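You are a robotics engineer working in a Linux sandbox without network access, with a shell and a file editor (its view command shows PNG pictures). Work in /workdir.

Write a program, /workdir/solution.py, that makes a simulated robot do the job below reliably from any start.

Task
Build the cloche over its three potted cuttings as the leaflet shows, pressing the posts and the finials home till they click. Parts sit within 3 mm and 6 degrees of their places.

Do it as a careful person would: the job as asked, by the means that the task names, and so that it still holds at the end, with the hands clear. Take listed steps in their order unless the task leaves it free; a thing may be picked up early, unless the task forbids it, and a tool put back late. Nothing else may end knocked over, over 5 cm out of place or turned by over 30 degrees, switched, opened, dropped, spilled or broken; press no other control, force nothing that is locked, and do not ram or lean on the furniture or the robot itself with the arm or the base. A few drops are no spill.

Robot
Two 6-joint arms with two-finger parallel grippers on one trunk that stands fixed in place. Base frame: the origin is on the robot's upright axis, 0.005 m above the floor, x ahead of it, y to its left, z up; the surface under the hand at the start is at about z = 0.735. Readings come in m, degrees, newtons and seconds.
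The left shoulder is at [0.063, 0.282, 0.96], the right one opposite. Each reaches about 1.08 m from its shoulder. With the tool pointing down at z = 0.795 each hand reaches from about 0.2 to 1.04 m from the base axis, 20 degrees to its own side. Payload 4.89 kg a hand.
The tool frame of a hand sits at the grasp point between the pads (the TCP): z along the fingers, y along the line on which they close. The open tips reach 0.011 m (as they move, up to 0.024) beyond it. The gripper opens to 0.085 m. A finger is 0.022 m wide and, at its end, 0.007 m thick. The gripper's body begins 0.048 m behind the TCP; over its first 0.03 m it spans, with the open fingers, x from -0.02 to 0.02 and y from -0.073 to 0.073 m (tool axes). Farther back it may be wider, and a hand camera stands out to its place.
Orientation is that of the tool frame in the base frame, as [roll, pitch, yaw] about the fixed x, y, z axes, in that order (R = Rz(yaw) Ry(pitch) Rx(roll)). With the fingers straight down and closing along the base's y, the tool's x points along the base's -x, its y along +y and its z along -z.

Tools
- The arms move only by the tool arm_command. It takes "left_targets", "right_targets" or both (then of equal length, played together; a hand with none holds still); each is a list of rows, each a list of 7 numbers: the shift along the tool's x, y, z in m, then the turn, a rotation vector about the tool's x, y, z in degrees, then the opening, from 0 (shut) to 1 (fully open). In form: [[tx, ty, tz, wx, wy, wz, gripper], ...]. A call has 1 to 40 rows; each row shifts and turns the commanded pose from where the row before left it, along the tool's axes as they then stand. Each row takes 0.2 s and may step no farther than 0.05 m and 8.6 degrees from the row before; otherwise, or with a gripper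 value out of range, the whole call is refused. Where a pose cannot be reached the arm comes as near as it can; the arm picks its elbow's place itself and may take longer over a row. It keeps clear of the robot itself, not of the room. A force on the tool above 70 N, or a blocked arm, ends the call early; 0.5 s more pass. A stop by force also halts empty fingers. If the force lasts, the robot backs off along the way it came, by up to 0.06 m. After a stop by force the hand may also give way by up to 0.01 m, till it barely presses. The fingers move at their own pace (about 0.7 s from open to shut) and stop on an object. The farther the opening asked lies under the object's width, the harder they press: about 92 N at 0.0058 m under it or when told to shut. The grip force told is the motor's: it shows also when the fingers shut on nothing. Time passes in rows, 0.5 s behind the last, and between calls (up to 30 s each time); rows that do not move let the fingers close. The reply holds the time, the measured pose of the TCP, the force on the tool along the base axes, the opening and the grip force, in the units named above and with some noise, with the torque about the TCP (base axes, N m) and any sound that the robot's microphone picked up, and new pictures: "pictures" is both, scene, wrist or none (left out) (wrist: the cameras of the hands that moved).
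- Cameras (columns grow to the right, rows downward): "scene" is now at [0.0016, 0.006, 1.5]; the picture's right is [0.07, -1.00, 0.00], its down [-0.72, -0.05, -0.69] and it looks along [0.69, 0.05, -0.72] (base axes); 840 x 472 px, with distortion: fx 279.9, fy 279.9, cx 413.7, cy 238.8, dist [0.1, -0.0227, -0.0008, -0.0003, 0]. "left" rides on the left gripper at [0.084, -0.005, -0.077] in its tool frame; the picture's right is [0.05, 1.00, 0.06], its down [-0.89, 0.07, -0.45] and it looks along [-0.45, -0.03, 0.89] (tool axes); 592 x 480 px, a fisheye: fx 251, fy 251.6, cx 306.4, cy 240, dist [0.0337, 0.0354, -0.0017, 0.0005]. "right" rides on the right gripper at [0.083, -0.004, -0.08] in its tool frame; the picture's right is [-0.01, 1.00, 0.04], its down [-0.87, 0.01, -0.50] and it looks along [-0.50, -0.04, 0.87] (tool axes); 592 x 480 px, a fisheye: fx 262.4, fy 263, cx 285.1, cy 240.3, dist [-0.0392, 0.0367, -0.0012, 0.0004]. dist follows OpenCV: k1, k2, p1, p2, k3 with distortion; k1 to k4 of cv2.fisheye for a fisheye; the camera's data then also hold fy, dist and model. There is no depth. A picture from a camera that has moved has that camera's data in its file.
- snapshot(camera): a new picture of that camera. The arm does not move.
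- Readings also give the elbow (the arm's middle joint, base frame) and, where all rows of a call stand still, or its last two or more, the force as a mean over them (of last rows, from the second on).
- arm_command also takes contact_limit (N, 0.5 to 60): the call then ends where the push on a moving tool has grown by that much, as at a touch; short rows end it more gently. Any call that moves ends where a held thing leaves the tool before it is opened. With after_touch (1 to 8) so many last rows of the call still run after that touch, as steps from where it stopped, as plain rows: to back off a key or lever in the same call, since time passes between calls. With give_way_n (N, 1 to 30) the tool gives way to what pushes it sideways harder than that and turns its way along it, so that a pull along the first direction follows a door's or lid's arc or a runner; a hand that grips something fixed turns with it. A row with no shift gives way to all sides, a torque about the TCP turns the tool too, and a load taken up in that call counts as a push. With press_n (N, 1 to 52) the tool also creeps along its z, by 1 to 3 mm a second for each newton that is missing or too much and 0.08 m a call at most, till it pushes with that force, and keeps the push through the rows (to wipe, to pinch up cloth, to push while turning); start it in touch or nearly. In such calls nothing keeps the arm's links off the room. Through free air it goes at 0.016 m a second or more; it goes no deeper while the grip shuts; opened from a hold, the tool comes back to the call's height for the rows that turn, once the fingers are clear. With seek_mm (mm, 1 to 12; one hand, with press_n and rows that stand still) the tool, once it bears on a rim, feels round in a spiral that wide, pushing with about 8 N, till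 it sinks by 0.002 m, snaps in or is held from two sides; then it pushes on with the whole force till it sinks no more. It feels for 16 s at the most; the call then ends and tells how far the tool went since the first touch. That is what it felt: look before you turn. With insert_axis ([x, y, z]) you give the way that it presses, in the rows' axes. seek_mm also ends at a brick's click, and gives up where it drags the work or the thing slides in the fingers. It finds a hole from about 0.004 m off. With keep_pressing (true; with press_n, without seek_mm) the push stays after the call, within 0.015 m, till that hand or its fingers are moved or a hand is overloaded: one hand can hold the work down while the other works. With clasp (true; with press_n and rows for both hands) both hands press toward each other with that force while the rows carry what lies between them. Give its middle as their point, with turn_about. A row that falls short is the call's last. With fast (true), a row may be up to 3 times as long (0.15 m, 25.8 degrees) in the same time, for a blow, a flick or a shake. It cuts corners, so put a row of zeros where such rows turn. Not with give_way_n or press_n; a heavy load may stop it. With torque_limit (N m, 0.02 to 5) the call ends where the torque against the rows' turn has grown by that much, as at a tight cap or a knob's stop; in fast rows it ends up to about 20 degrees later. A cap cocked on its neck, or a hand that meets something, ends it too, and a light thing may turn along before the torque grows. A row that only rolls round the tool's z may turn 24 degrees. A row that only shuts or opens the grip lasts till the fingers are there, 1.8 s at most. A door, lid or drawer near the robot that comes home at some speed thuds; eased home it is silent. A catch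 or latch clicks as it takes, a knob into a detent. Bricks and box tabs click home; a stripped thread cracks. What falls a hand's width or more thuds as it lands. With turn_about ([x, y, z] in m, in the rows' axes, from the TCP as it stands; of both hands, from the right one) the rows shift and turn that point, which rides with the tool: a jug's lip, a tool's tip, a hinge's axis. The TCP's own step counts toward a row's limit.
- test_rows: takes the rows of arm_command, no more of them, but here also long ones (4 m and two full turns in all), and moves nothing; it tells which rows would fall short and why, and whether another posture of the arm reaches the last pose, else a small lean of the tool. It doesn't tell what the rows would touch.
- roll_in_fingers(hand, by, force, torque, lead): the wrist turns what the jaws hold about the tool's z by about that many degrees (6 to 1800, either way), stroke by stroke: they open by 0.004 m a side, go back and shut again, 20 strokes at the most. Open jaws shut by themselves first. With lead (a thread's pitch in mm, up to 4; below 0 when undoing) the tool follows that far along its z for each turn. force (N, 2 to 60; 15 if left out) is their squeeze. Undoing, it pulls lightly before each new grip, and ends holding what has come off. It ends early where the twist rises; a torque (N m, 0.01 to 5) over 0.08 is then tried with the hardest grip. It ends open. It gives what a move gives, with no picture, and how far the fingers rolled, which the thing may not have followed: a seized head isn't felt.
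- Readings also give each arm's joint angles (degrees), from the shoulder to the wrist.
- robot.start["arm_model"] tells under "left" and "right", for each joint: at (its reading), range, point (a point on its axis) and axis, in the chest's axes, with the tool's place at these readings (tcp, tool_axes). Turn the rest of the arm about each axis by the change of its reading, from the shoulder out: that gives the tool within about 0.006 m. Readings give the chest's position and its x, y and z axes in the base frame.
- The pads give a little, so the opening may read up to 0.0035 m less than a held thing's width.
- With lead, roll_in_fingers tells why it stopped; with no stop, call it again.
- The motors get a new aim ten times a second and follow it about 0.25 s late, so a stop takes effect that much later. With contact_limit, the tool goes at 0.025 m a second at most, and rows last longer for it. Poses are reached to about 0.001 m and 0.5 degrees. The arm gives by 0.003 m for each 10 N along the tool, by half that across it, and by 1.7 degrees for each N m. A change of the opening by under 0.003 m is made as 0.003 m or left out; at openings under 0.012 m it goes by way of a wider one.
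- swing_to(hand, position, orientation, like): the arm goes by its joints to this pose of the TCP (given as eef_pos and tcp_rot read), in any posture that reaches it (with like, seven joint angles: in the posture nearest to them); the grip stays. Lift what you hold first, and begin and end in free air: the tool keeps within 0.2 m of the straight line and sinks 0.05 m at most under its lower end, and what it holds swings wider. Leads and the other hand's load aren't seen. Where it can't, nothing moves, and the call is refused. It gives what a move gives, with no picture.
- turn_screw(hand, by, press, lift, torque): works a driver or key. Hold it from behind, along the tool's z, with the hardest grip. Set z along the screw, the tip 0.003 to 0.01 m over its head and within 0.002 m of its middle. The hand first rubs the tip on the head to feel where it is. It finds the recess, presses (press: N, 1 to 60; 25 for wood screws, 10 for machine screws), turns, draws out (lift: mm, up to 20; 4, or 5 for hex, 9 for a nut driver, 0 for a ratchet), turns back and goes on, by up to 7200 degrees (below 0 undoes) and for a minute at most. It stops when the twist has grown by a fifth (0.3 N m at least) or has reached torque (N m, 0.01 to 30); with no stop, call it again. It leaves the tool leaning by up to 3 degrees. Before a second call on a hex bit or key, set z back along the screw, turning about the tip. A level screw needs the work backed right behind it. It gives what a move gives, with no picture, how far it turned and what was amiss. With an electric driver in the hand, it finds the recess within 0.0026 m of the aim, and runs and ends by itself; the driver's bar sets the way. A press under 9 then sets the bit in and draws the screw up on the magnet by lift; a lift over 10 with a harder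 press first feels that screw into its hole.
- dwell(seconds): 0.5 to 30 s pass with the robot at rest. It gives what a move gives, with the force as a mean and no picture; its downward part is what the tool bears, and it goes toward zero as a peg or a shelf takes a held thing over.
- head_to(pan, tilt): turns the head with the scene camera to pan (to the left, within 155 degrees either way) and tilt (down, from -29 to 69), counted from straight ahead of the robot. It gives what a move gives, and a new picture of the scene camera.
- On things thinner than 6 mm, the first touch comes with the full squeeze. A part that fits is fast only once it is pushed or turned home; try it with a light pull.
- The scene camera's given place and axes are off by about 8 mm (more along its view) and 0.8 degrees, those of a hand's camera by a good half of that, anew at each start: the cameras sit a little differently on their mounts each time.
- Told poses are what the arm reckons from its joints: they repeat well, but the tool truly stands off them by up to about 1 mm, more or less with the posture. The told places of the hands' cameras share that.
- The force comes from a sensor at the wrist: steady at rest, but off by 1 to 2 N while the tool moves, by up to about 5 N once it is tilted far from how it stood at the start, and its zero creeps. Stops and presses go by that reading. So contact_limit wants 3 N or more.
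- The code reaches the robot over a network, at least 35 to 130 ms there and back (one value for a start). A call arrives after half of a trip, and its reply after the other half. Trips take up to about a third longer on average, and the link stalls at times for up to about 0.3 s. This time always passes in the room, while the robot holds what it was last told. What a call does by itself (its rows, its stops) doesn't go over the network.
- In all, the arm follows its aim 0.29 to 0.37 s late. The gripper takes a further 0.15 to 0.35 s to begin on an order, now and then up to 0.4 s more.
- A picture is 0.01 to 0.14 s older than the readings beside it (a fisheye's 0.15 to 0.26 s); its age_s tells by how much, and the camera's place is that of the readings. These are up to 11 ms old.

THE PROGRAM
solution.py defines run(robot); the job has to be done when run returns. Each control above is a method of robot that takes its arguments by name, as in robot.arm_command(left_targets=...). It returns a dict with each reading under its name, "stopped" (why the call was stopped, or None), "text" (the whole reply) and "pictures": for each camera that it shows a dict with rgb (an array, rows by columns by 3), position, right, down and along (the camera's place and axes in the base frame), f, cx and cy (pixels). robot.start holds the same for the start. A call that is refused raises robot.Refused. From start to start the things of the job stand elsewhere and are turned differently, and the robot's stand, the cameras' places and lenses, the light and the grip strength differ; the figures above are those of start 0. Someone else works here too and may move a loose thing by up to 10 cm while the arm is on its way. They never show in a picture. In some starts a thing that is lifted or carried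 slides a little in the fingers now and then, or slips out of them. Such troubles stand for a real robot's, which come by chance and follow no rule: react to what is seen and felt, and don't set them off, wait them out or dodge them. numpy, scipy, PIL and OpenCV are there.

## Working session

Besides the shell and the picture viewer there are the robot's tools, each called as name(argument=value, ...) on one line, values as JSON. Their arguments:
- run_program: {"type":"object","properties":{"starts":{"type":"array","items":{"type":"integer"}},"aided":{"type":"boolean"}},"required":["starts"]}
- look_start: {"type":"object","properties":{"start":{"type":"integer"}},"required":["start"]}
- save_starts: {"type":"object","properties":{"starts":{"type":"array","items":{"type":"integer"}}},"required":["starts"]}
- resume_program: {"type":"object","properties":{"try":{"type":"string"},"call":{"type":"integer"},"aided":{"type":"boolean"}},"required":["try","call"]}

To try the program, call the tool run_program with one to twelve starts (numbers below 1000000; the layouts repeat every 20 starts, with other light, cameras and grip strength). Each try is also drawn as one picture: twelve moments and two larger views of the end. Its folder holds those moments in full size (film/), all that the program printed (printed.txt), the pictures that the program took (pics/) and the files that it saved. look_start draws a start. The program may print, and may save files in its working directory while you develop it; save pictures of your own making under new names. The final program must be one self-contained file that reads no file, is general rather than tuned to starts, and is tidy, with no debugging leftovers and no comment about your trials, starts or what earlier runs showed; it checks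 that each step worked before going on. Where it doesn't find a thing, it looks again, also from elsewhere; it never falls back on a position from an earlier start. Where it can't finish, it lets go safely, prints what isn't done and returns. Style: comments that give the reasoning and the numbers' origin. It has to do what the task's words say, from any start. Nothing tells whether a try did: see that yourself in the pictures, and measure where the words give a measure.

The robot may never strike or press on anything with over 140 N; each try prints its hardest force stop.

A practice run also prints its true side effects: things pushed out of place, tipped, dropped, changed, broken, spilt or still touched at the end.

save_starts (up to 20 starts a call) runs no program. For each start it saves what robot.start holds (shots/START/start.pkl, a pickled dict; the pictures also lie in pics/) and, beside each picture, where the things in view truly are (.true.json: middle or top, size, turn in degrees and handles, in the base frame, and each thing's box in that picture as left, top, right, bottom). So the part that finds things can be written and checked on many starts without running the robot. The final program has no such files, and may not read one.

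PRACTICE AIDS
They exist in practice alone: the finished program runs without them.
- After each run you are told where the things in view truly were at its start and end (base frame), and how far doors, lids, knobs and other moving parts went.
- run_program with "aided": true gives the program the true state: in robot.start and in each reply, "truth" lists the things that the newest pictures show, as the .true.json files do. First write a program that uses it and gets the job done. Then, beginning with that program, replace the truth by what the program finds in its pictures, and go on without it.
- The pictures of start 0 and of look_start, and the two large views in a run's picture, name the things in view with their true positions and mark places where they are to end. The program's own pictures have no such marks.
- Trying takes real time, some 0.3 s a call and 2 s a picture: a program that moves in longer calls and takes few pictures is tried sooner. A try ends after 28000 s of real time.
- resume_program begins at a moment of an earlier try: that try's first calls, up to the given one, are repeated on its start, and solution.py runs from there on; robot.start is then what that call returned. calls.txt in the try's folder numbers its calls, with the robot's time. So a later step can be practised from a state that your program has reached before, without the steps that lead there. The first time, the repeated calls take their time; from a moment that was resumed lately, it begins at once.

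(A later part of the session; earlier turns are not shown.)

```bash
cd /workdir && ls . src dev runs && wc -l src/*.py dev/*.py && cat src/a_motion.py
```

```text
.:
dev
pics
runs
shots
solution.py
src
start0
sum.py

dev:
ba.py
ba2.py
e1.py
e2.py
e3.py
e4.py
e5.py
lib0.py
m2.py
meas.py
mont.py
reach.py
showlog.py
truthworld.py

runs:
002_start0
003_start0
005_start0
006_start0
007_start0
008_start0
009_start0

src:
a_motion.py
b_model.py
d_job.py
  245 src/a_motion.py
  171 src/b_model.py
  287 src/d_job.py
   12 dev/ba.py
   49 dev/ba2.py
   26 dev/e1.py
   18 dev/e2.py
   52 dev/e3.py
   28 dev/e4.py
   30 dev/e5.py
   66 dev/lib0.py
    5 dev/m2.py
   37 dev/meas.py
   12 dev/mont.py
   30 dev/reach.py
    8 dev/showlog.py
   79 dev/truthworld.py
 1155 total
import itertools

import cv2
import numpy as np
from numpy.linalg import inv, norm
from scipy.optimize import least_squares
from scipy.spatial import ConvexHull
from scipy.spatial.transform import Rotation

MM = 0.001
UP = np.array([0.0, 0.0, 1.0])


class Setback(Exception):
    """A step did not work out, but may be tried again."""


class GiveUp(Exception):
    """The job cannot be carried on."""


# ---------------------------------------------------------------------------
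# Poses: 4 x 4 matrices, in metres and degrees
# ---------------------------------------------------------------------------

def unit(v):
    return v / (norm(v, axis=-1, keepdims=True) + 1e-12)


def make_pose(place=(0, 0, 0), axes=np.eye(3)):
    pose = np.eye(4)
    pose[:3, :3], pose[:3, 3] = axes, place
    return pose


def shift(x=0.0, y=0.0, z=0.0):
    return make_pose((x, y, z))


def turn(x=0.0, y=0.0, z=0.0):
    """The turn with this rotation vector."""
    return make_pose(axes=cv2.Rodrigues(np.radians([x, y, z]))[0])


def turn_vector(pose):
    return Rotation.from_matrix(pose[:3, :3]).as_rotvec(degrees=True)


def apply(pose, points):
    return np.asarray(points) @ pose[:3, :3].T + pose[:3, 3]


def bearing(v):
    return np.degrees(np.arctan2(v[1], v[0]))


def angle_between(a, b):
    return np.degrees(np.arctan2(norm(np.cross(a, b)), np.dot(a, b)))


def distance(a, b):
    return norm(a[:3, 3] - b[:3, 3])


FINGERS_DOWN = turn(y=180)


def tool_axes(yaw=0.0, lean=0.0):
    """Fingers down and the camera behind them; a lean points the fingers ahead."""
    return turn(z=yaw) @ turn(y=-lean) @ FINGERS_DOWN


# ---------------------------------------------------------------------------
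# The arms
# ---------------------------------------------------------------------------

FULL_OPENING = 0.085
MAX_STRETCH = 0.803     # shoulder to wrist; the links add up to 0.817, the arm stops 10 mm short
MAX_ROLL = 170          # the last joint's range is 175 degrees either way
ROW_STEP, ROW_TURN, MAX_ROWS = 0.045, 8.2, 40      # just inside the limits of arm_command
GIVE_ALONG, GIVE_ACROSS = 0.3 * MM, 0.15 * MM      # how far the arm gives for each newton
TOUCH = 4.0             # N; the force reading is off by up to 2 N while the tool moves


def tip_reach(opening):
    """How far the fingertips stand beyond the TCP: 24 mm shut, 11 mm open, on an arc."""
    return 0.024 - 0.013 * (opening / FULL_OPENING) ** 2.8


class Hand:
    """One arm with its gripper: its readings, what it can reach, and its moves."""

    def __init__(self, robot, side):
        self.robot, self.side = robot, side
        self.sign = 1 if side == "left" else -1
        model = robot.start["arm_model"][side]
        self.shoulder = np.add(robot.start["chest position"], model["point"][0])
        self.mount = np.zeros(6)        # correction of the camera's told place, see View
        self.sounds = []
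        self.read(robot.start)
        self.aim = self.pose            # the commanded pose, from which the rows step on
        self.opening = min(self.width, FULL_OPENING)

    def read(self, reply):
        axes = Rotation.from_euler("xyz", reply[self.side + "_tcp_rot"], degrees=True)
        self.pose = make_pose(reply[self.side + "_eef_pos"], axes.as_matrix())
        self.width = reply[self.side + "_width"]
        self.force = np.array(reply.get(self.side + "_mean force",
                                        reply[self.side + "_wrist_force"]))
        self.torque = np.array(reply[self.side + "_torque"])
        if reply.get("heard"):
            self.sounds.append(str(reply["heard"]))

    def wrist(self, place, along):
        """The wrist's two joint centres and two axes, for a TCP and a finger direction.

        From arm_model: the last two axes cross 0.242 m behind the TCP and 0.134 m
        beside the arm's plane, and the axis before them lies 0.1 m farther back.
        """
        outer = place - 0.242 * along
        out = outer - self.shoulder
        swing = np.arctan2(out[1], out[0]) + self.sign * np.arcsin(min(1, 0.134 / norm(out[:2])))
        across = np.array([-np.sin(swing), np.cos(swing), 0.0])
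        link = unit(np.cross(along, across))
        return outer, outer - 0.1 * link, across, link

    def posture(self, pose):
        """The arm's stretch, the wrist's sideways bend and its roll at this pose."""
        _, inner, across, link = self.wrist(pose[:3, 3], pose[:3, 2])
        roll = bearing([-pose[:3, 0] @ link, pose[:3, 1] @ link])
        return norm(inner - self.shoulder), angle_between(pose[:3, 2], across) - 90, roll

    def drawn_in(self, pose, stretch=MAX_STRETCH):
        """This pose, moved level towards the shoulder till it is within reach."""
        for _ in range(4):
            excess = self.posture(pose)[0] - stretch
            if excess <= 0:
                break
            pose = shift(*(excess * unit(self.shoulder[:2] - pose[:2, 3]))) @ pose
        return pose

    def spheres(self, pose, opening):
        """Centres and radii of balls that fill the fingers, the body, the camera and the wrist."""
        half, tip = opening / 2, tip_reach(opening)
        balls = [(0, 0, z, 0.04) for z in np.arange(-0.125, -0.25, -0.03)]
        balls += [(0, 0, -0.07, 0.025), (-0.04, 0, -0.1, 0.024),
                  (0.05, 0, -0.115, 0.015), (0.086, -0.003, -0.097, 0.022)]
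        for s in (-1, 1):
            for x in (-0.0065, 0.0065):
                balls += [(x, s * (half + 0.004), tip - 0.004, 0.005),
                          (x, s * (half + 0.008), tip - 0.014, 0.007),
                          (x, s * (half + 0.008), tip - 0.028, 0.007),
                          (1.5 * x, s * (half + 0.008), tip - 0.046, 0.01),
                          (1.5 * x, s * (half + 0.025), tip - 0.05, 0.01),
                          (1.5 * x, s * (half * 0.6 + 0.04), tip - 0.072, 0.012),
                          (1.5 * x, s * (half * 0.2 + 0.056), tip - 0.094, 0.012)]
        balls = np.array(balls)
        outer, inner, across, _ = self.wrist(pose[:3, 3], pose[:3, 2])
        links = [outer, (outer + inner) / 2] + [inner + self.sign * d * across
                                                for d in (0, 0.065, 0.13)]
        return (np.vstack([apply(pose, balls[:, :3]), links]),
                np.r_[balls[:, 3], np.full(len(links), 0.06)])

    def line(self, start, end, step):
        """Poses along a straight line; the wrist rolls the way that keeps it within its range."""
        rolls = self.posture(start)[2], self.posture(end)[2]
        count = max(1, int(np.ceil(distance(start, end) / step)))
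        while True:
            poses = [start]
            for t in np.arange(1, count) / count:
                mixed = (1 - t) * start + t * end
                place, along = mixed[:3, 3], unit(mixed[:3, 2])
                link = self.wrist(place, along)[3]
                axes = np.column_stack([-link, np.cross(link, along), along])
                poses.append(make_pose(place, axes) @ turn(z=(1 - t) * rolls[0] + t * rolls[1]))
            poses.append(end)
            worst = max(norm(turn_vector(inv(a) @ b)) for a, b in zip(poses, poses[1:]))
            if worst <= ROW_TURN:
                return poses[1:]
            count = max(count + 1, int(count * worst / ROW_TURN))

    def play(self, poses, **options):
        """Runs through these poses, a row each; returns why it was stopped, or None."""
        for first in range(0, len(poses), MAX_ROWS):
            path = [self.aim] + poses[first:first + MAX_ROWS]
            steps = [inv(a) @ b for a, b in zip(path, path[1:])]
            rows = [np.r_[s[:3, 3], turn_vector(s), self.opening / FULL_OPENING].tolist()
                    for s in steps]
            reply = self.robot.arm_command(**{self.side + "_targets": rows}, **options)
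            self.read(reply)
            if reply["stopped"]:
                self.aim = self.stopping_place(path)
                return reply["stopped"]
            self.aim = path[-1]
        return None

    def stopping_place(self, path):
        """After a stop the commanded pose lies on the path, as far along as the tool got."""
        places = [a @ turn(*(t * turn_vector(inv(a) @ b))) + shift(*(t * (b - a)[:3, 3])) - shift()
                  for a, b in zip(path, path[1:])
                  for t in [np.clip((self.pose - a)[:3, 3] @ (b - a)[:3, 3]
                                    / (distance(a, b) ** 2 + 1e-12), 0, 1)]]
        nearest = min(places, key=lambda place: distance(place, self.pose))
        return nearest if self.is_at(nearest) else self.pose

    def is_at(self, pose):
        """Whether the tool is at this pose, but for the play of the joints."""
        return distance(pose, self.pose) < 2 * MM and norm(turn_vector(inv(pose) @ self.pose)) < 1

    def move(self, *corners, step=ROW_STEP, rest=0, **options):
        """Straight moves through these poses, with a still row at each corner to keep it sharp."""
        poses = [self.aim]
        for corner in corners:
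            poses += self.line(poses[-1], corner, step) + [corner]
        return self.play(poses[1:-1] + [poses[-1]] * rest, **options)

    def settle(self, pose, points, within):
        """Brings these points of the tool's frame to within so much of their level places.

        Each joint sticks a little short of its aim or beyond it, by chance, and ignores
        small corrections. So the tool backs off and comes anew till it happens to be close.
        """
        self.move(pose)
        for attempt in range(12):
            miss = norm((apply(self.pose, points) - apply(pose, points))[:, :2], axis=1).max()
            if miss < within * (1 + attempt / 12):
                break
            # A miss that keeps coming back is no chance, so a share of each one is corrected.
            error = inv(self.aim) @ self.pose
            self.aim = self.aim @ shift(*(0.3 * error[:3, 3])) @ turn(*(0.3 * turn_vector(error)))
            side = (-1) ** attempt
            away = shift(0, side * 2.5 * MM, 4 * MM) @ pose @ turn(0.6 * side, 0.6, side)
            self.play([away, away, pose])

    def sink(self, depth, step, limit=TOUCH):
        """Goes down by this much or till the tool touches something; tells whether it did."""
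        return self.move(shift(z=-depth) @ self.aim, step=step, contact_limit=limit) is not None

    def relax(self):
        """Takes the load off the arm by aiming where the tool is."""
        self.move(make_pose(self.pose[:3, 3], self.aim[:3, :3]), step=8 * MM)

    def set_opening(self, opening):
        self.opening = float(np.clip(opening, 0, FULL_OPENING))
        self.play([self.aim])
```

```bash
cd /workdir && cat src/b_model.py dev/truthworld.py
```

```text
# ---------------------------------------------------------------------------
# The kit. Sizes are in mm, measured on the parts; all of them share one scale.
# A part's origin is the middle of its foot, its x runs along it and its z up.
# ---------------------------------------------------------------------------

CORNERS = [(1, 1), (-1, 1), (-1, -1), (1, -1)]
BASE_TOP = 24.8
SOCKET_X, SOCKET_Y = 85.9, 57.3
WELL_PITCH, WELL_FLOOR = 49.0, 8.0
TENON, POST_SHOULDER, POST_LENGTH = 15.2, 119.5, 131.5
PANE_HEIGHT = 103.0
FRAME_FOOT = BASE_TOP - TENON + POST_SHOULDER
FRAME_HEIGHT, ROOF_LIP = 13.4, 6.2
ROOF_FOOT = FRAME_FOOT + FRAME_HEIGHT - ROOF_LIP
RIDGE_TOP, RIDGE_PIN_X, RIDGE_PIN = 58.0, 73.6, 11.0
FINIAL_RADIUS, FINIAL_LENGTH = 7.7, 29.5
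POST_PITCH, PANE_PITCH, STAND_FLOOR = 47.7, 34.1, 7.3


def block(length, width, low, high, x=0.0, y=0.0):
    return [(x + a * length / 2, y + b * width / 2, z) for a, b in CORNERS for z in (low, high)]


def ring(radius, z, x=0.0, y=0.0, sides=20):
    return [(x + radius * np.cos(a), y + radius * np.sin(a), z)
            for a in np.arange(sides) * 2 * np.pi / sides]


class Solid:
    """A convex piece of a part."""

    def __init__(self, stuff, corners):
        self.stuff, self.corners = stuff, corners
        self.hull = ConvexHull(corners)
        self.planes = np.unique(self.hull.equations.round(7), axis=0)
        self.middle = (corners.max(0) + corners.min(0)) / 2
        self.half = (corners.max(0) - corners.min(0)) / 2

    def distance(self, points):
        """A close lower bound of the distance to these points; below 0 inside."""
        to_faces = (points @ self.planes[:, :3].T + self.planes[:, 3]).max(-1)
        to_box = norm(np.maximum(abs(points - self.middle) - self.half, 0), axis=-1)
        return np.where(to_box > 0, np.maximum(to_faces, to_box), to_faces)


def kit_solids():
    def pane(length):
        return [("acrylic", block(length, 4.15, 0, PANE_HEIGHT))]

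    ribs = [("steel", block(6.7, 6.7, TENON, POST_SHOULDER, a * 6.15, b * 6.15))
            for a, b in CORNERS]
    return {
        "base": [("green", block(202, 145, 0, BASE_TOP))],
        "pot": [("clay", ring(14.5, 0) + ring(18.5, 33)), ("clay", ring(20.3, 33) + ring(20.3, 46)),
                ("leaf", ring(19, 46, sides=10) + ring(19, 70, sides=10) + ring(12, 85, sides=10))],
        "post": ribs + [("steel", block(7.6, 7.6, TENON, POST_SHOULDER)),
                        ("steel", block(10.9, 10.9, 0, TENON)),
                        ("steel", ring(3.1, POST_SHOULDER, sides=8) + ring(3.1, 128, sides=8)
                         + ring(1.5, POST_LENGTH, sides=8))],
        "short pane": pane(105), "long pane": pane(162),
        "frame": [("green", block(192.7, 20.9, 0, FRAME_HEIGHT, y=s * SOCKET_Y)) for s in (-1, 1)]
        + [("green", block(20.9, 135.5, 0, FRAME_HEIGHT, x=s * SOCKET_X)) for s in (-1, 1)],
        "roof": [("green", block(179, 121.8, ROOF_LIP, 10.4)),
                 ("green", block(179, 16, 50, RIDGE_TOP)),
                 ("green", block(62, 11.4, RIDGE_TOP, 77.3)),
                 ("acrylic", block(179, 116, 10.4, 11) + block(179, 16, 49, 50))],
        "finial": [("brass", ring(7.5, 0) + ring(FINIAL_RADIUS, 18.5)),
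                   ("brass", ring(6.8, 18.5) + ring(0.8, FINIAL_LENGTH))],
        "post stand": [("wood", block(195, 42, 0, 22))],
        "pane stand": [("wood", block(57, 135, 0, 28))],
    }


def finial_grip():
    """A lying finial (its x points down) is taken leaning 50 degrees over its tip.

    Turned upright, it then leaves the tool leaning only 40 degrees the other way. The
    pads' lowest corner is 16 mm along it and 1.5 mm off the table, so that the other
    corner stays above the finial's foot and off the ridge.
    """
    axes = turn(y=-90) @ tool_axes(0, -50)
    return shift(x=(FINIAL_RADIUS - 1.5) * MM, z=16 * MM) @ axes @ shift(0.011, 0, -0.024)


def grips_at(height, beyond, leans, y=0.0):
    """Grips from above on a point that lies this far beyond the TCP, with these leans."""
    return [shift(0, y * MM, height * MM) @ tool_axes(0, lean) @ shift(z=-beyond * MM)
            for lean in leans]


class Kind:
    """What the parts of one name have in common.

    turns: in how many ways round it looks the same. width: where it is gripped.
    room: by how much more the fingers open. squeeze: by how much less they shut.
    grips: poses of the tool on it. seats: its poses on the base.
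    lift: how far it rises before it is free. depth: how far it sinks into its seat.
    feet: the points that have to find their way in. play: by how much they may miss.
    """

    def __init__(self, name, solids, scale, turns=2, width=0, room=18, squeeze=None, grips=(),
                 seats=(), lift=10, depth=0, feet=((0, 0, 0),), play=0.4, clicks=False):
        def scaled(pose):
            return make_pose(pose[:3, 3] * scale, pose[:3, :3])

        size = scale * MM
        self.name, self.clicks = name, clicks
        self.solids = [Solid(stuff, np.array(corners) * size) for stuff, corners in solids]
        self.corners = np.vstack([solid.corners for solid in self.solids])
        self.turns = [turn(z=360 * i / turns) for i in range(turns)]
        self.width, self.opening = width * size, width * size + room * MM
        self.shut = 0.0 if squeeze is None else self.width - squeeze * MM
        self.grips = [scaled(grip) for grip in grips]
        self.seats = [shift(x * size, y * size, z * size) @ turn(z=yaw) for x, y, z, yaw in seats]
        self.lift, self.depth, self.play = lift * size, depth * size, play * MM
        self.feet = np.array(feet) * size


def make_kit(scale):
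    sockets = [(a * SOCKET_X, b * SOCKET_Y) for a, b in CORNERS]
    pane = dict(width=4.15, grips=grips_at(PANE_HEIGHT - 12, 10, (0, 8, 16)), lift=26,
                depth=FRAME_FOOT - BASE_TOP, play=0.35)
    handling = {
        # 3 mm of squeeze are some 25 N, on the pot's rim alone.
        "pot": dict(turns=24, width=40.7, room=16, squeeze=3, depth=BASE_TOP - WELL_FLOOR,
                    grips=grips_at(39, 11, (0, 10, 20, 30, 40)), play=1.0,
                    seats=[(i * WELL_PITCH, 0, WELL_FLOOR, 0) for i in (-1, 0, 1)]),
        "post": dict(turns=4, width=19, room=14, grips=grips_at(100, 11, (0, 10, 20)), lift=20,
                     seats=[(x, y, BASE_TOP - TENON, 0) for x, y in sockets], depth=TENON,
                     play=0.5, clicks=True),
        "short pane": dict(pane, seats=[(s * SOCKET_X, 0, BASE_TOP, 90) for s in (-1, 1)],
                           feet=[(s * 52, 0, 0) for s in (-1, 1)]),
        "long pane": dict(pane, seats=[(0, s * SOCKET_Y, BASE_TOP, 0) for s in (-1, 1)],
                          feet=[(s * 81, 0, 0) for s in (-1, 1)]),
        "frame": dict(width=20.9, grips=grips_at(2, 24, (0,), y=SOCKET_Y), play=0.7,
                      seats=[(0, 0, FRAME_FOOT, 0)], depth=POST_LENGTH - POST_SHOULDER,
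                      feet=[(x, y, 0) for x, y in sockets]),
        "roof": dict(width=11.4, grips=grips_at(69, 17, (0, 10, 20)), depth=ROOF_LIP,
                     seats=[(0, 0, ROOF_FOOT, 0)], feet=[(s * 74, 0, 0) for s in (-1, 1)]),
        "finial": dict(turns=24, width=2 * FINIAL_RADIUS, room=14, grips=[finial_grip()],
                       seats=[(s * RIDGE_PIN_X, 0, ROOF_FOOT + RIDGE_TOP, 0) for s in (-1, 1)],
                       depth=RIDGE_PIN, clicks=True),
    }
    return {name: Kind(name, solids, scale, **handling.get(name, {}))
            for name, solids in kit_solids().items()}


class Part:
    """One thing. Its pose is kept relative to what carries it: a hand, a stand or the base."""

    def __init__(self, kind, local, carrier=None):
        self.kind, self.name = kind, kind.name
        self.local, self.carrier = local, carrier

    @property
    def pose(self):
        return self.local if self.carrier is None else self.carrier.pose @ self.local

    def put(self, pose, carrier=None):
        self.carrier = carrier
        self.local = pose if carrier is None else inv(carrier.pose) @ pose

    def corners(self):
        return apply(self.pose, self.kind.corners)

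    def clearance(self, centres, radii):
        """The least gap between this part and some balls."""
        points = apply(inv(self.pose), centres)
        return min((solid.distance(points) - radii).min() for solid in self.kind.solids)

import pickle, time, traceback
np.set_printoptions(precision=2, suppress=True, linewidth=200)
LOG = []
def dbg(*a): print('   ', *[round(float(x), 3) if isinstance(x, float) else x for x in a])
NAMES = {'cloche base': 'base', 'potted coleus cutting': 'pot', 'short acrylic pane': 'short pane', 'long acrylic pane': 'long pane', 'cloche top frame': 'frame', 'cloche roof': 'roof', 'grooved post': 'post', 'brass finial': 'finial'}
def tpose(t):
    c = t['centre']
    if t['tilt'] > 45: return shift(*c) @ turn(z=t['yaw']) @ turn(y=90) @ shift(z=-t['size'][2] / 2)
    return shift(c[0], c[1], t['foot_top_z'][0]) @ turn(z=t['yaw'])
class World:
    def __init__(self, robot, hands):
        self.robot, self.hands = robot, hands
        T = [t for t in robot.start['truth'] if t['name'] in NAMES]
        b = next(t for t in T if t['name'] == 'cloche base')
        self.table = b['foot_top_z'][0]; self.scale = (b['size'][0] + b['size'][1]) / .347
        self.kit = make_kit(self.scale)
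        self.parts = [Part(self.kit[NAMES[t['name']]], tpose(t)) for t in T]
        self.base = next(p for p in self.parts if p.name == 'base')
        self.far_edge = max(p.corners()[:, 0].max() for p in self.parts)
        for n, k, d in (('post', 'post stand', 0), ('pane', 'pane stand', 90)):
            P = np.array([p.pose[:3, 3] for p in self.parts if p.name.endswith(n)])
            self.parts.append(Part(self.kit[k], shift(*P.mean(0)[:2], self.table) @ turn(z=d + bearing(P[-1] - P[0]))))
    def others(self, part): return [p for p in self.parts if p is not part]
    def built(self): return [p for p in self.parts if p.carrier is self.base]
    def loose(self): return [p for p in self.parts if p.kind.seats and p.carrier is not self.base and p.carrier not in self.hands]
    def load(self, hand): return next((p for p in self.parts if p.carrier is hand), None)
    def top_near(self, way, sweep):
        top = self.table + 0.09
        for p in self.parts:
            if p.carrier not in self.hands:
                c = p.corners()
                if norm(c[:, None, :2] - way, axis=-1).min() < sweep + .1: top = max(top, c[:, 2].max())
        return top
    def snap(self, hand, tag, part=None, seat=None):
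        r = self.robot.snapshot(camera=hand.side)
        p = {k: v for k, v in r['pictures'][hand.side].items() if k != 'rgb'}
        LOG.append(dict(tag=tag, side=hand.side, pic=p, tool=hand.pose, width=hand.width, truth=r.get('truth'), seat=seat,
                        part=None if part is None else self.parts.index(part),
                        parts=[(q.name, q.pose, 'hand' if q.carrier in self.hands else 'base' if q.carrier is self.base else None) for q in self.parts]))
        return r['truth']
    def update(self, part, T, carrier=None):
        C = [tpose(t) for t in T if NAMES.get(t['name']) == part.name]
        if not C: return print('not in view', part.name)
        new = min(C, key=lambda q: distance(q, part.pose))
        if distance(new, part.pose) > .004: print('MOVED', part.name, (new - part.pose)[:3, 3] * 1e3)
        ways = [np.eye(4)] if part.name == 'finial' else part.kind.turns
        part.put(min((new @ w for w in ways), key=lambda q: norm(q - part.pose)))
    def survey(self, b):
        for h in self.hands:
            b.park(self.hands[h is self.hands[0]])
            for x, y in ((.58, .36), (.84, .34), (.8, .06), (.58, .06)):
                b.go(h, h.drawn_in(shift(x, y * h.sign, self.table + .3) @ tool_axes(), .78)); self.snap(h, 'survey')
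            c = self.base.pose[:3, 3] + [0, 0, .025]; az = bearing(c - h.shoulder)
            for yaw, lean, roll, d, ang in ((0, 25, 0, .26, 20), (-100, 0, 0, .24, 5), (-50, 10, 20, .26, 15), (50, 10, -20, .26, 15), (100, 0, 0, .24, 5), (155, 0, 0, .24, 0)):
                A = tool_axes(az + yaw * h.sign, lean) @ turn(x=roll * h.sign)
                T = shift(*c) @ A @ shift(-.084 + d * np.sin(np.radians(ang)), 0, .078 - d * np.cos(np.radians(ang)))
                T[2, 3] = max(T[2, 3], self.table + .19)
                b.go(h, h.drawn_in(T, .78)); self.snap(h, 'cal')
    def locate(self, part, hand): self.update(part, self.snap(hand, 'locate', part))
    def note_grip(self, part, hand):
        self.snap(hand, 'grip', part); dbg('grip', part.name, hand.side, hand.width / MM, np.array(hand.posture(hand.pose)), angle_between(hand.pose[:3, 2], -UP))
    def line_up(self, part, hand, seat):
        T = self.snap(hand, 'lineup', part, seat); self.update(self.base, T)
        c = apply(part.pose, [0, 0, part.kind.corners[:, 2].max() / 2])
        C = [t for t in T if NAMES.get(t['name']) == part.name]
        if C:
            t = min(C, key=lambda t: norm(t['centre'] - c)); e = (t['centre'] - c) @ hand.pose[:3, :3] * 1e3
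            dbg('SLIP' if norm(e) > 2 or t['tilt'] > 1 else 'inhand', part.name, e, t['tilt'], hand.width / MM, hand.sounds)
    def confirm(self, part, hand):
        T = self.snap(hand, 'confirm', part); self.update(self.base, T)
        C = [t for t in T if NAMES.get(t['name']) == part.name]
        t = min(C, key=lambda t: distance(tpose(t), part.pose))
        print('SET', part.name, (inv(part.pose) @ tpose(t))[:3, 3] * 1e3, t['tilt'])
def run(robot):
    try: Builder(robot).build()
    except Exception: traceback.print_exc(file=__import__('sys').stdout)
    pickle.dump(LOG, open('log.pkl', 'wb'))
    print(' ' * 1500)
```

```bash
cd /workdir && cat src/d_job.py
```

```text
# ---------------------------------------------------------------------------
# The job
# ---------------------------------------------------------------------------

HEADROOM = 0.03         # under whatever travels over the table
LOOK_HEIGHT = 0.065     # over a grip: the part is then in full view ahead of the fingertips
MAX_PRESS = 58          # N; a push fit takes up to 49 N, and the arm stops at 70 N


def excess(value, allowed):
    return max(0.0, value - allowed)


class Builder:
    def __init__(self, robot):
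        self.robot = robot
        self.hands = [Hand(robot, "left"), Hand(robot, "right")]
        self.world = World(robot, self.hands)

    # Planning ---------------------------------------------------------------

    def cost(self, hand, pose, opening, obstacles, rise=0.0):
        """How awkward it is to work at this pose and so much above it; inf where it can't be."""
        stretch, bend, roll = hand.posture(shift(z=rise) @ pose)
        if stretch > MAX_STRETCH or abs(roll) > MAX_ROLL or abs(bend) > 60:
            return np.inf
        centres, radii = hand.spheres(pose, opening)
        gap = min([0.03] + [part.clearance(centres, radii) for part in obstacles
                            if distance(part.pose, pose) < 0.45])
        if gap < 0:
            return np.inf
        # The leaflet and the plants behind the kit are not modelled, so the camera
        # had better stay on the robot's side of the parts.
        beyond = excess((centres[:, 0] + radii).max(), self.world.far_edge - 0.03)
        return (0.02 / (gap + 0.002) + excess(stretch, 0.76) / 0.02 + excess(abs(roll), 90) / 100
                + angle_between(pose[:3, 2], -UP) / 12 + abs(bend) / 60 + beyond / 0.03)

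    def grips(self, part):
        kind = part.kind
        if part.name == "finial":
            return kind.grips
        return [way @ grip for way in kind.turns for grip in kind.grips]

    def plan(self, part, goals):
        """The best (cost, hand, grip, index of the goal) to take a part to one of these poses."""
        kind, others = part.kind, self.world.others(part)
        picks = [(self.cost(hand, part.pose @ grip, kind.opening, others, kind.lift), hand, grip)
                 for hand in self.hands for grip in self.grips(part)]
        best, known = (np.inf, None, None, None), {}
        for first, hand, grip in sorted(picks, key=lambda pick: pick[0]):
            if first >= best[0]:
                break
            for index, goal in enumerate(goals):
                key = hand.side, tuple((goal @ grip).round(4).flat)
                if key not in known:
                    known[key] = self.cost(hand, goal @ grip, kind.opening, others,
                                           kind.depth + 0.025)
                if first + known[key] < best[0]:
                    best = first + known[key], hand, grip, index
        return best

    def free_seats(self, kind):
        """The seats on the base that are still empty, in all their ways round."""
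        taken = [part.local for part in self.world.built() if part.kind is kind]
        return [seat @ way for seat in kind.seats for way in kind.turns
                if all(distance(seat, other) > 0.01 for other in taken)]

    # Moving about -----------------------------------------------------------

    def travel(self, hand, goal, rise=0.01):
        """Goes up, over everything on the way, and down to this pose."""
        for other in self.hands:
            if other is not hand:
                self.park(other)
        self.fly(hand, goal, rise)

    def fly(self, hand, goal, rise):
        load = self.world.load(hand)
        hang, sweep = 0.03, 0.11
        if load is not None:
            corners = apply(load.local, load.kind.corners)
            hang = max(hang, *((-corners @ pose[2, :3]).max() for pose in (hand.aim, goal)))
            sweep = max(sweep, norm(corners, axis=1).max() + 0.02)
        way = np.linspace(hand.aim[:2, 3], goal[:2, 3], 20)
        height = self.world.top_near(way, sweep) + hang + HEADROOM
        corners = [shift(z=rise) @ hand.aim]
        if norm(way[0] - way[-1]) > 0.015 or norm(turn_vector(inv(hand.aim) @ goal)) > 10:
            ends = [hand.drawn_in(shift(z=excess(height, pose[2, 3])) @ pose)
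                    for pose in (corners[0], goal)]
            corners = ends if norm((ends[0] - corners[0])[:2, 3]) < MM else corners + ends
        corners = [corner for corner in corners if distance(corner, goal) > 3 * MM]
        self.go(hand, *corners, goal)

    def go(self, hand, *corners, **options):
        """A move through free air."""
        stopped = hand.move(*corners, rest=1, **options)
        if not hand.is_at(hand.aim):
            hand.aim = hand.pose
        if stopped:
            raise Setback(f"the {hand.side} arm was stopped: {stopped}")

    def park(self, hand):
        """Takes a hand back to its own side, out of the other's way."""
        home = shift(0.38, hand.sign * 0.36, self.world.table + 0.34) @ tool_axes()
        if distance(hand.aim, home) > 0.01:
            self.fly(hand, home, 0.01)

    # Taking and setting parts -----------------------------------------------

    def pick(self, part, goals):
        """Takes a part with a grip that suits one of goals(); returns the hand."""
        kind = part.kind
        for _ in range(6):
            _, hand, grip, _ = self.plan(part, goals())
            if hand is None:
                raise GiveUp(f"no hand can take the {part.name} to its place")
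            above = hand.drawn_in(shift(z=LOOK_HEIGHT) @ part.pose @ grip)
            hand.opening = max(kind.opening, 0.06)
            self.travel(hand, above)
            self.world.locate(part, hand)
            above = hand.drawn_in(shift(z=LOOK_HEIGHT) @ part.pose @ grip)
            if distance(above, hand.aim) < 0.012 and norm(turn_vector(inv(above) @ hand.aim)) < 10:
                break
        else:
            raise Setback(f"the {part.name} is never where it was last seen")
        goal = part.pose @ grip
        hand.opening = kind.opening
        self.go(hand, hand.drawn_in(shift(z=0.045) @ goal), step=8 * MM)
        if hand.move(goal, step=5 * MM, contact_limit=5) and distance(hand.pose, goal) > 3 * MM:
            raise Setback(f"the fingers met something on their way to the {part.name}")
        hand.set_opening(kind.shut)
        if abs(hand.width - kind.width) > 3 * MM:
            hand.set_opening(kind.opening)
            raise Setback(f"the fingers shut to {hand.width / MM:.1f} mm on the {part.name}")
        # The pads centre the part and square it to themselves; the rest stays as it was.
        off = inv(hand.pose) @ goal
        part.carrier = hand
        part.local = shift(off[0, 3], 0, off[2, 3]) @ turn(y=turn_vector(off)[1]) @ inv(grip)
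        self.world.note_grip(part, hand)
        self.go(hand, shift(z=kind.lift) @ hand.aim, step=10 * MM)
        return hand

    def best_seat(self, hand, part):
        kind, others = part.kind, self.world.others(part)
        return min(self.free_seats(kind), key=lambda seat: self.cost(
            hand, self.world.base.pose @ seat @ inv(part.local), kind.opening, others,
            kind.depth + 0.025))

    def set_in(self, hand, part):
        """Takes the held part to a seat and lowers it in; it is still held afterwards."""
        kind, base = part.kind, self.world.base
        seat = self.best_seat(hand, part)

        def tool_at(height):
            return shift(z=height) @ base.pose @ seat @ inv(part.local)

        def height():
            return hand.pose[2, 3] - tool_at(0)[2, 3]

        self.travel(hand, tool_at(kind.depth + 0.02))
        self.world.line_up(part, hand, seat)
        hand.settle(tool_at(kind.depth + 3 * MM), apply(part.local, kind.feet), kind.play)
        hand.sounds.clear()
        for _ in range(3):
            if not hand.sink(8 * MM, 1.5 * MM) and not hand.sink(excess(height(), 4 * MM), 5 * MM, 6):
                hand.sink(15 * MM, 1.5 * MM)
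            dbg('touch', part.name, height() / MM, hand.force, hand.torque)
            if height() < 3.5 * MM:
                break
            self.wiggle(hand, part)
        else:
            raise Setback(f"the {part.name} sticks {height() / MM:.0f} mm short of its seat")
        if kind.clicks:
            self.press(hand)
            dbg('pressed', height() / MM, hand.sounds)
        return seat

    def wiggle(self, hand, part):
        """Circles with a light push, wider each time, till the part drops off the rim it is on."""
        start, level = shift(z=-1.6 * MM) @ hand.aim, hand.pose[2, 3]
        middle = shift(*part.pose[:3, 3])
        for radius in np.array([0.8, 1.3, 1.8, 2.4, 3.0]) * MM:
            angles = np.arange(1, 17) * np.pi / 4
            hand.play([shift(radius * np.cos(a), radius * np.sin(a)) @ middle
                       @ turn(z=0.4 * radius / MM * np.sin(1.5 * a)) @ inv(middle) @ start
                       for a in angles])
            dbg('wiggle', radius / MM, (level - hand.pose[2, 3]) / MM, hand.force, hand.torque)
            if level - hand.pose[2, 3] > 1.1 * MM:
                break
        hand.relax()

    def press(self, hand):
        """Pushes down harder and harder till the part clicks; tells whether it did."""
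        def clicked():
            return any(word in sound for sound in hand.sounds for word in ("snap", "click"))

        hand.play([hand.aim] * 2)
        zero = hand.force
        for _ in range(12):
            push = hand.force - zero
            dbg('  push', push, hand.pose[2, 3] / MM)
            if clicked() or push[2] > MAX_PRESS - 2:
                break
            # The arm does not give evenly, so the tool yields to what pushes it aside.
            more = min(12, MAX_PRESS - push[2]) * GIVE_ALONG
            if hand.move(shift(*(push[:2] * GIVE_ACROSS), -more) @ hand.aim, rest=2):
                break
        hand.relax()
        return clicked()

    def let_go(self, hand, part, pose, carrier=None):
        hand.set_opening(part.kind.opening)
        part.put(pose, carrier)
        self.go(hand, hand.drawn_in(shift(z=LOOK_HEIGHT) @ hand.aim), step=20 * MM)

    # Making room ------------------------------------------------------------

    def base_strain(self, offset):
        """How far the arms would have to stretch for the parts still to go on a shifted base."""
        pose, worst = shift(*offset) @ self.world.base.pose, 0.0
        for part in self.world.loose():
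            if part.name != "finial":
                hand = min(self.hands, key=lambda h: norm(h.shoulder - part.pose[:3, 3]))
                kind = part.kind
                for seat in kind.seats:
                    tool = shift(z=kind.depth + 0.03) @ pose @ seat @ kind.grips[0]
                    worst = max(worst, hand.posture(tool)[0])
        return worst

    def base_offset(self):
        """The shortest clear slide of the base that brings all its seats within easy reach."""
        world = self.world
        rim = apply(world.base.pose, outline(block(202, 145, 12, 12)[::2], 15) * MM * world.scale)
        others = [part for part in world.parts
                  if world.base not in (part, part.carrier) and part.carrier not in self.hands]

        def gap(offset):
            way = np.concatenate([rim + t * np.r_[offset, 0] for t in np.linspace(0, 1, 8)])
            return [part.clearance(way, 0) for part in others]

        allowed = np.minimum(gap((0, 0)), 0.025) - MM
        offsets = [np.array(o) * 0.01 for o in itertools.product(range(-20, 1), range(-14, 15, 2))]
        offsets.sort(key=lambda o: norm(o) + 10 * excess(self.base_strain(o), 0.78))
        return next(o for o in offsets if np.all(gap(o) >= allowed))

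    def slide_base(self, hand):
        """Draws the base nearer by the post that the hand has just clicked into it."""
        offset = self.base_offset()
        dbg('offset', offset, self.base_strain(offset))
        if norm(offset) > 0.015:
            self.go(hand, shift(*offset) @ hand.aim, step=6 * MM)
            hand.relax()
            self.world.base.put(shift(*offset) @ self.world.base.pose)

    # The steps --------------------------------------------------------------

    def install(self, name):
        world = self.world
        kind = world.kit[name]

        def goals():
            return [world.base.pose @ seat for seat in self.free_seats(kind)]

        part = min((p for p in world.loose() if p.kind is kind),
                   key=lambda p: self.plan(p, goals())[0])
        hand = self.pick(part, goals)
        seat = self.set_in(hand, part)
        if name == "post":
            self.slide_base(hand)
        self.let_go(hand, part, world.base.pose @ seat, world.base)
        world.confirm(part, hand)

    def build(self):
        self.world.survey(self)
        for name in ("pot", "post", "short pane", "long pane", "frame", "roof", "finial"):
            while self.free_seats(self.world.kit[name]):
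                self.install(name)
        for hand in self.hands:
            self.park(hand)


def outline(corners, step):
    corners = np.array(corners, float)
    return np.vstack([np.linspace(a, b, int(norm(b - a) / step) + 1, endpoint=False)
                      for a, b in zip(corners, np.roll(corners, -1, 0))])
```

run_program(starts=[0], aided=true)

```text
start 0: the program ran to its end; ended at 506 s after 297 calls; force stops 0; side effects: cl frame is still touched; picture: runs/010_start0/film.png
truly, at the start (base frame, m): cloche base middle [0.727, 0.09, 0.747], turned -74.0 degrees; potted coleus cutting middle [0.866, 0.036, 0.776], turned -39.0 degrees; potted coleus cutting middle [0.569, 0.085, 0.776], turned -111.0 degrees; potted coleus cutting middle [0.865, -0.049, 0.776], turned -126.0 degrees; short acrylic pane middle [0.693, 0.383, 0.793], turned 55.0 degrees; short acrylic pane middle [0.72, 0.364, 0.793], turned 55.0 degrees; long acrylic pane middle [0.748, 0.345, 0.793], turned 55.0 degrees; long acrylic pane middle [0.775, 0.326, 0.793], turned 55.0 degrees; cloche top frame middle [0.685, -0.192, 0.742], turned -68.0 degrees; cloche roof middle [0.952, -0.165, 0.773], turned -172.0 degrees; grooved post middle [0.602, 0.443, 0.806], turned 163.0 degrees; grooved post middle [0.596, 0.396, 0.806], turned 167.0 degrees; grooved post middle [0.589, 0.35, 0.806], turned -126.0 degrees; grooved post middle [0.582, 0.304, 0.806], turned 105.0 degrees; brass finial middle [0.557, -0.197, 0.742], turned -154.0 degrees; brass finial middle [0.777, -0.431, 0.742], turned -10.0 degrees
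truly, at the end (base frame, m): cloche base middle [0.693, 0.07, 0.747], turned -73.0 degrees; potted coleus cutting middle [0.694, 0.071, 0.784], turned -102.0 degrees; potted coleus cutting middle [0.678, 0.117, 0.784], turned -87.0 degrees; potted coleus cutting middle [0.708, 0.024, 0.784], turned -150.0 degrees; short acrylic pane middle [0.718, -0.01, 0.81], turned 17.0 degrees; short acrylic pane middle [0.668, 0.151, 0.81], turned 17.0 degrees; long acrylic pane middle [0.639, 0.055, 0.81], turned -73.0 degrees; long acrylic pane middle [0.747, 0.087, 0.81], turned -73.0 degrees; cloche top frame middle [0.695, 0.071, 0.879], turned 107.0 degrees; cloche roof middle [0.952, -0.165, 0.773], turned -172.0 degrees; grooved post middle [0.614, 0.134, 0.809], turned 107.0 degrees; grooved post middle [0.721, 0.167, 0.809], turned 107.0 degrees; grooved post middle [0.664, -0.026, 0.809], turned -163.0 degrees; grooved post middle [0.771, 0.007, 0.809], turned -163.0 degrees; brass finial middle [0.557, -0.197, 0.742], turned -154.0 degrees; brass finial middle [0.777, -0.431, 0.742], turned -10.0 degrees
04]
    wiggle 0.8 0.4 [-7.1  0.9  3.5] [ 0.07 -0.14 -0.03]
    wiggle 1.3 0.3 [-8.3  0.8  2.5] [ 0.03 -0.17  0.05]
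    wiggle 1.8 0.6 [-8.5  1.3  2.1] [ 0.08  0.01 -0.01]
    wiggle 2.4 0.3 [-8.9 -0.4  2.7] [ 0.06  0.   -0.05]
    wiggle 3.0 -0.5 [-7.  -1.5  4.4] [0.01 0.02 0.04]
    touch frame 11.599 [-0.8  0.   0.9] [-0.03 -0.03 -0.07]
    wiggle 0.8 1.0 [-6.5 -1.5  4.4] [ 0.01 -0.03  0.24]
    wiggle 1.3 1.1 [-9.1 -1.5  3.4] [ 0.13 -0.01  0.12]
    wiggle 1.8 1.2 [-8.4 -1.2  2.7] [0.19 0.   0.1 ]
Traceback (most recent call last):
  File "solution.py", line 779, in run
    try: Builder(robot).build()
         ~~~~~~~~~~~~~~~~~~~~^^
  File "solution.py", line 695, in build
    self.install(name)
    ~~~~~~~~~~~~^^^^^^
  File "solution.py", line 685, in install
    seat = self.set_in(hand, part)
  File "solution.py", line 590, in set_in
    raise Setback(f"the {part.name} sticks {height() / MM:.0f} mm short of its seat")
<run_path>.Setback: the frame sticks 11 mm short of its seat
```

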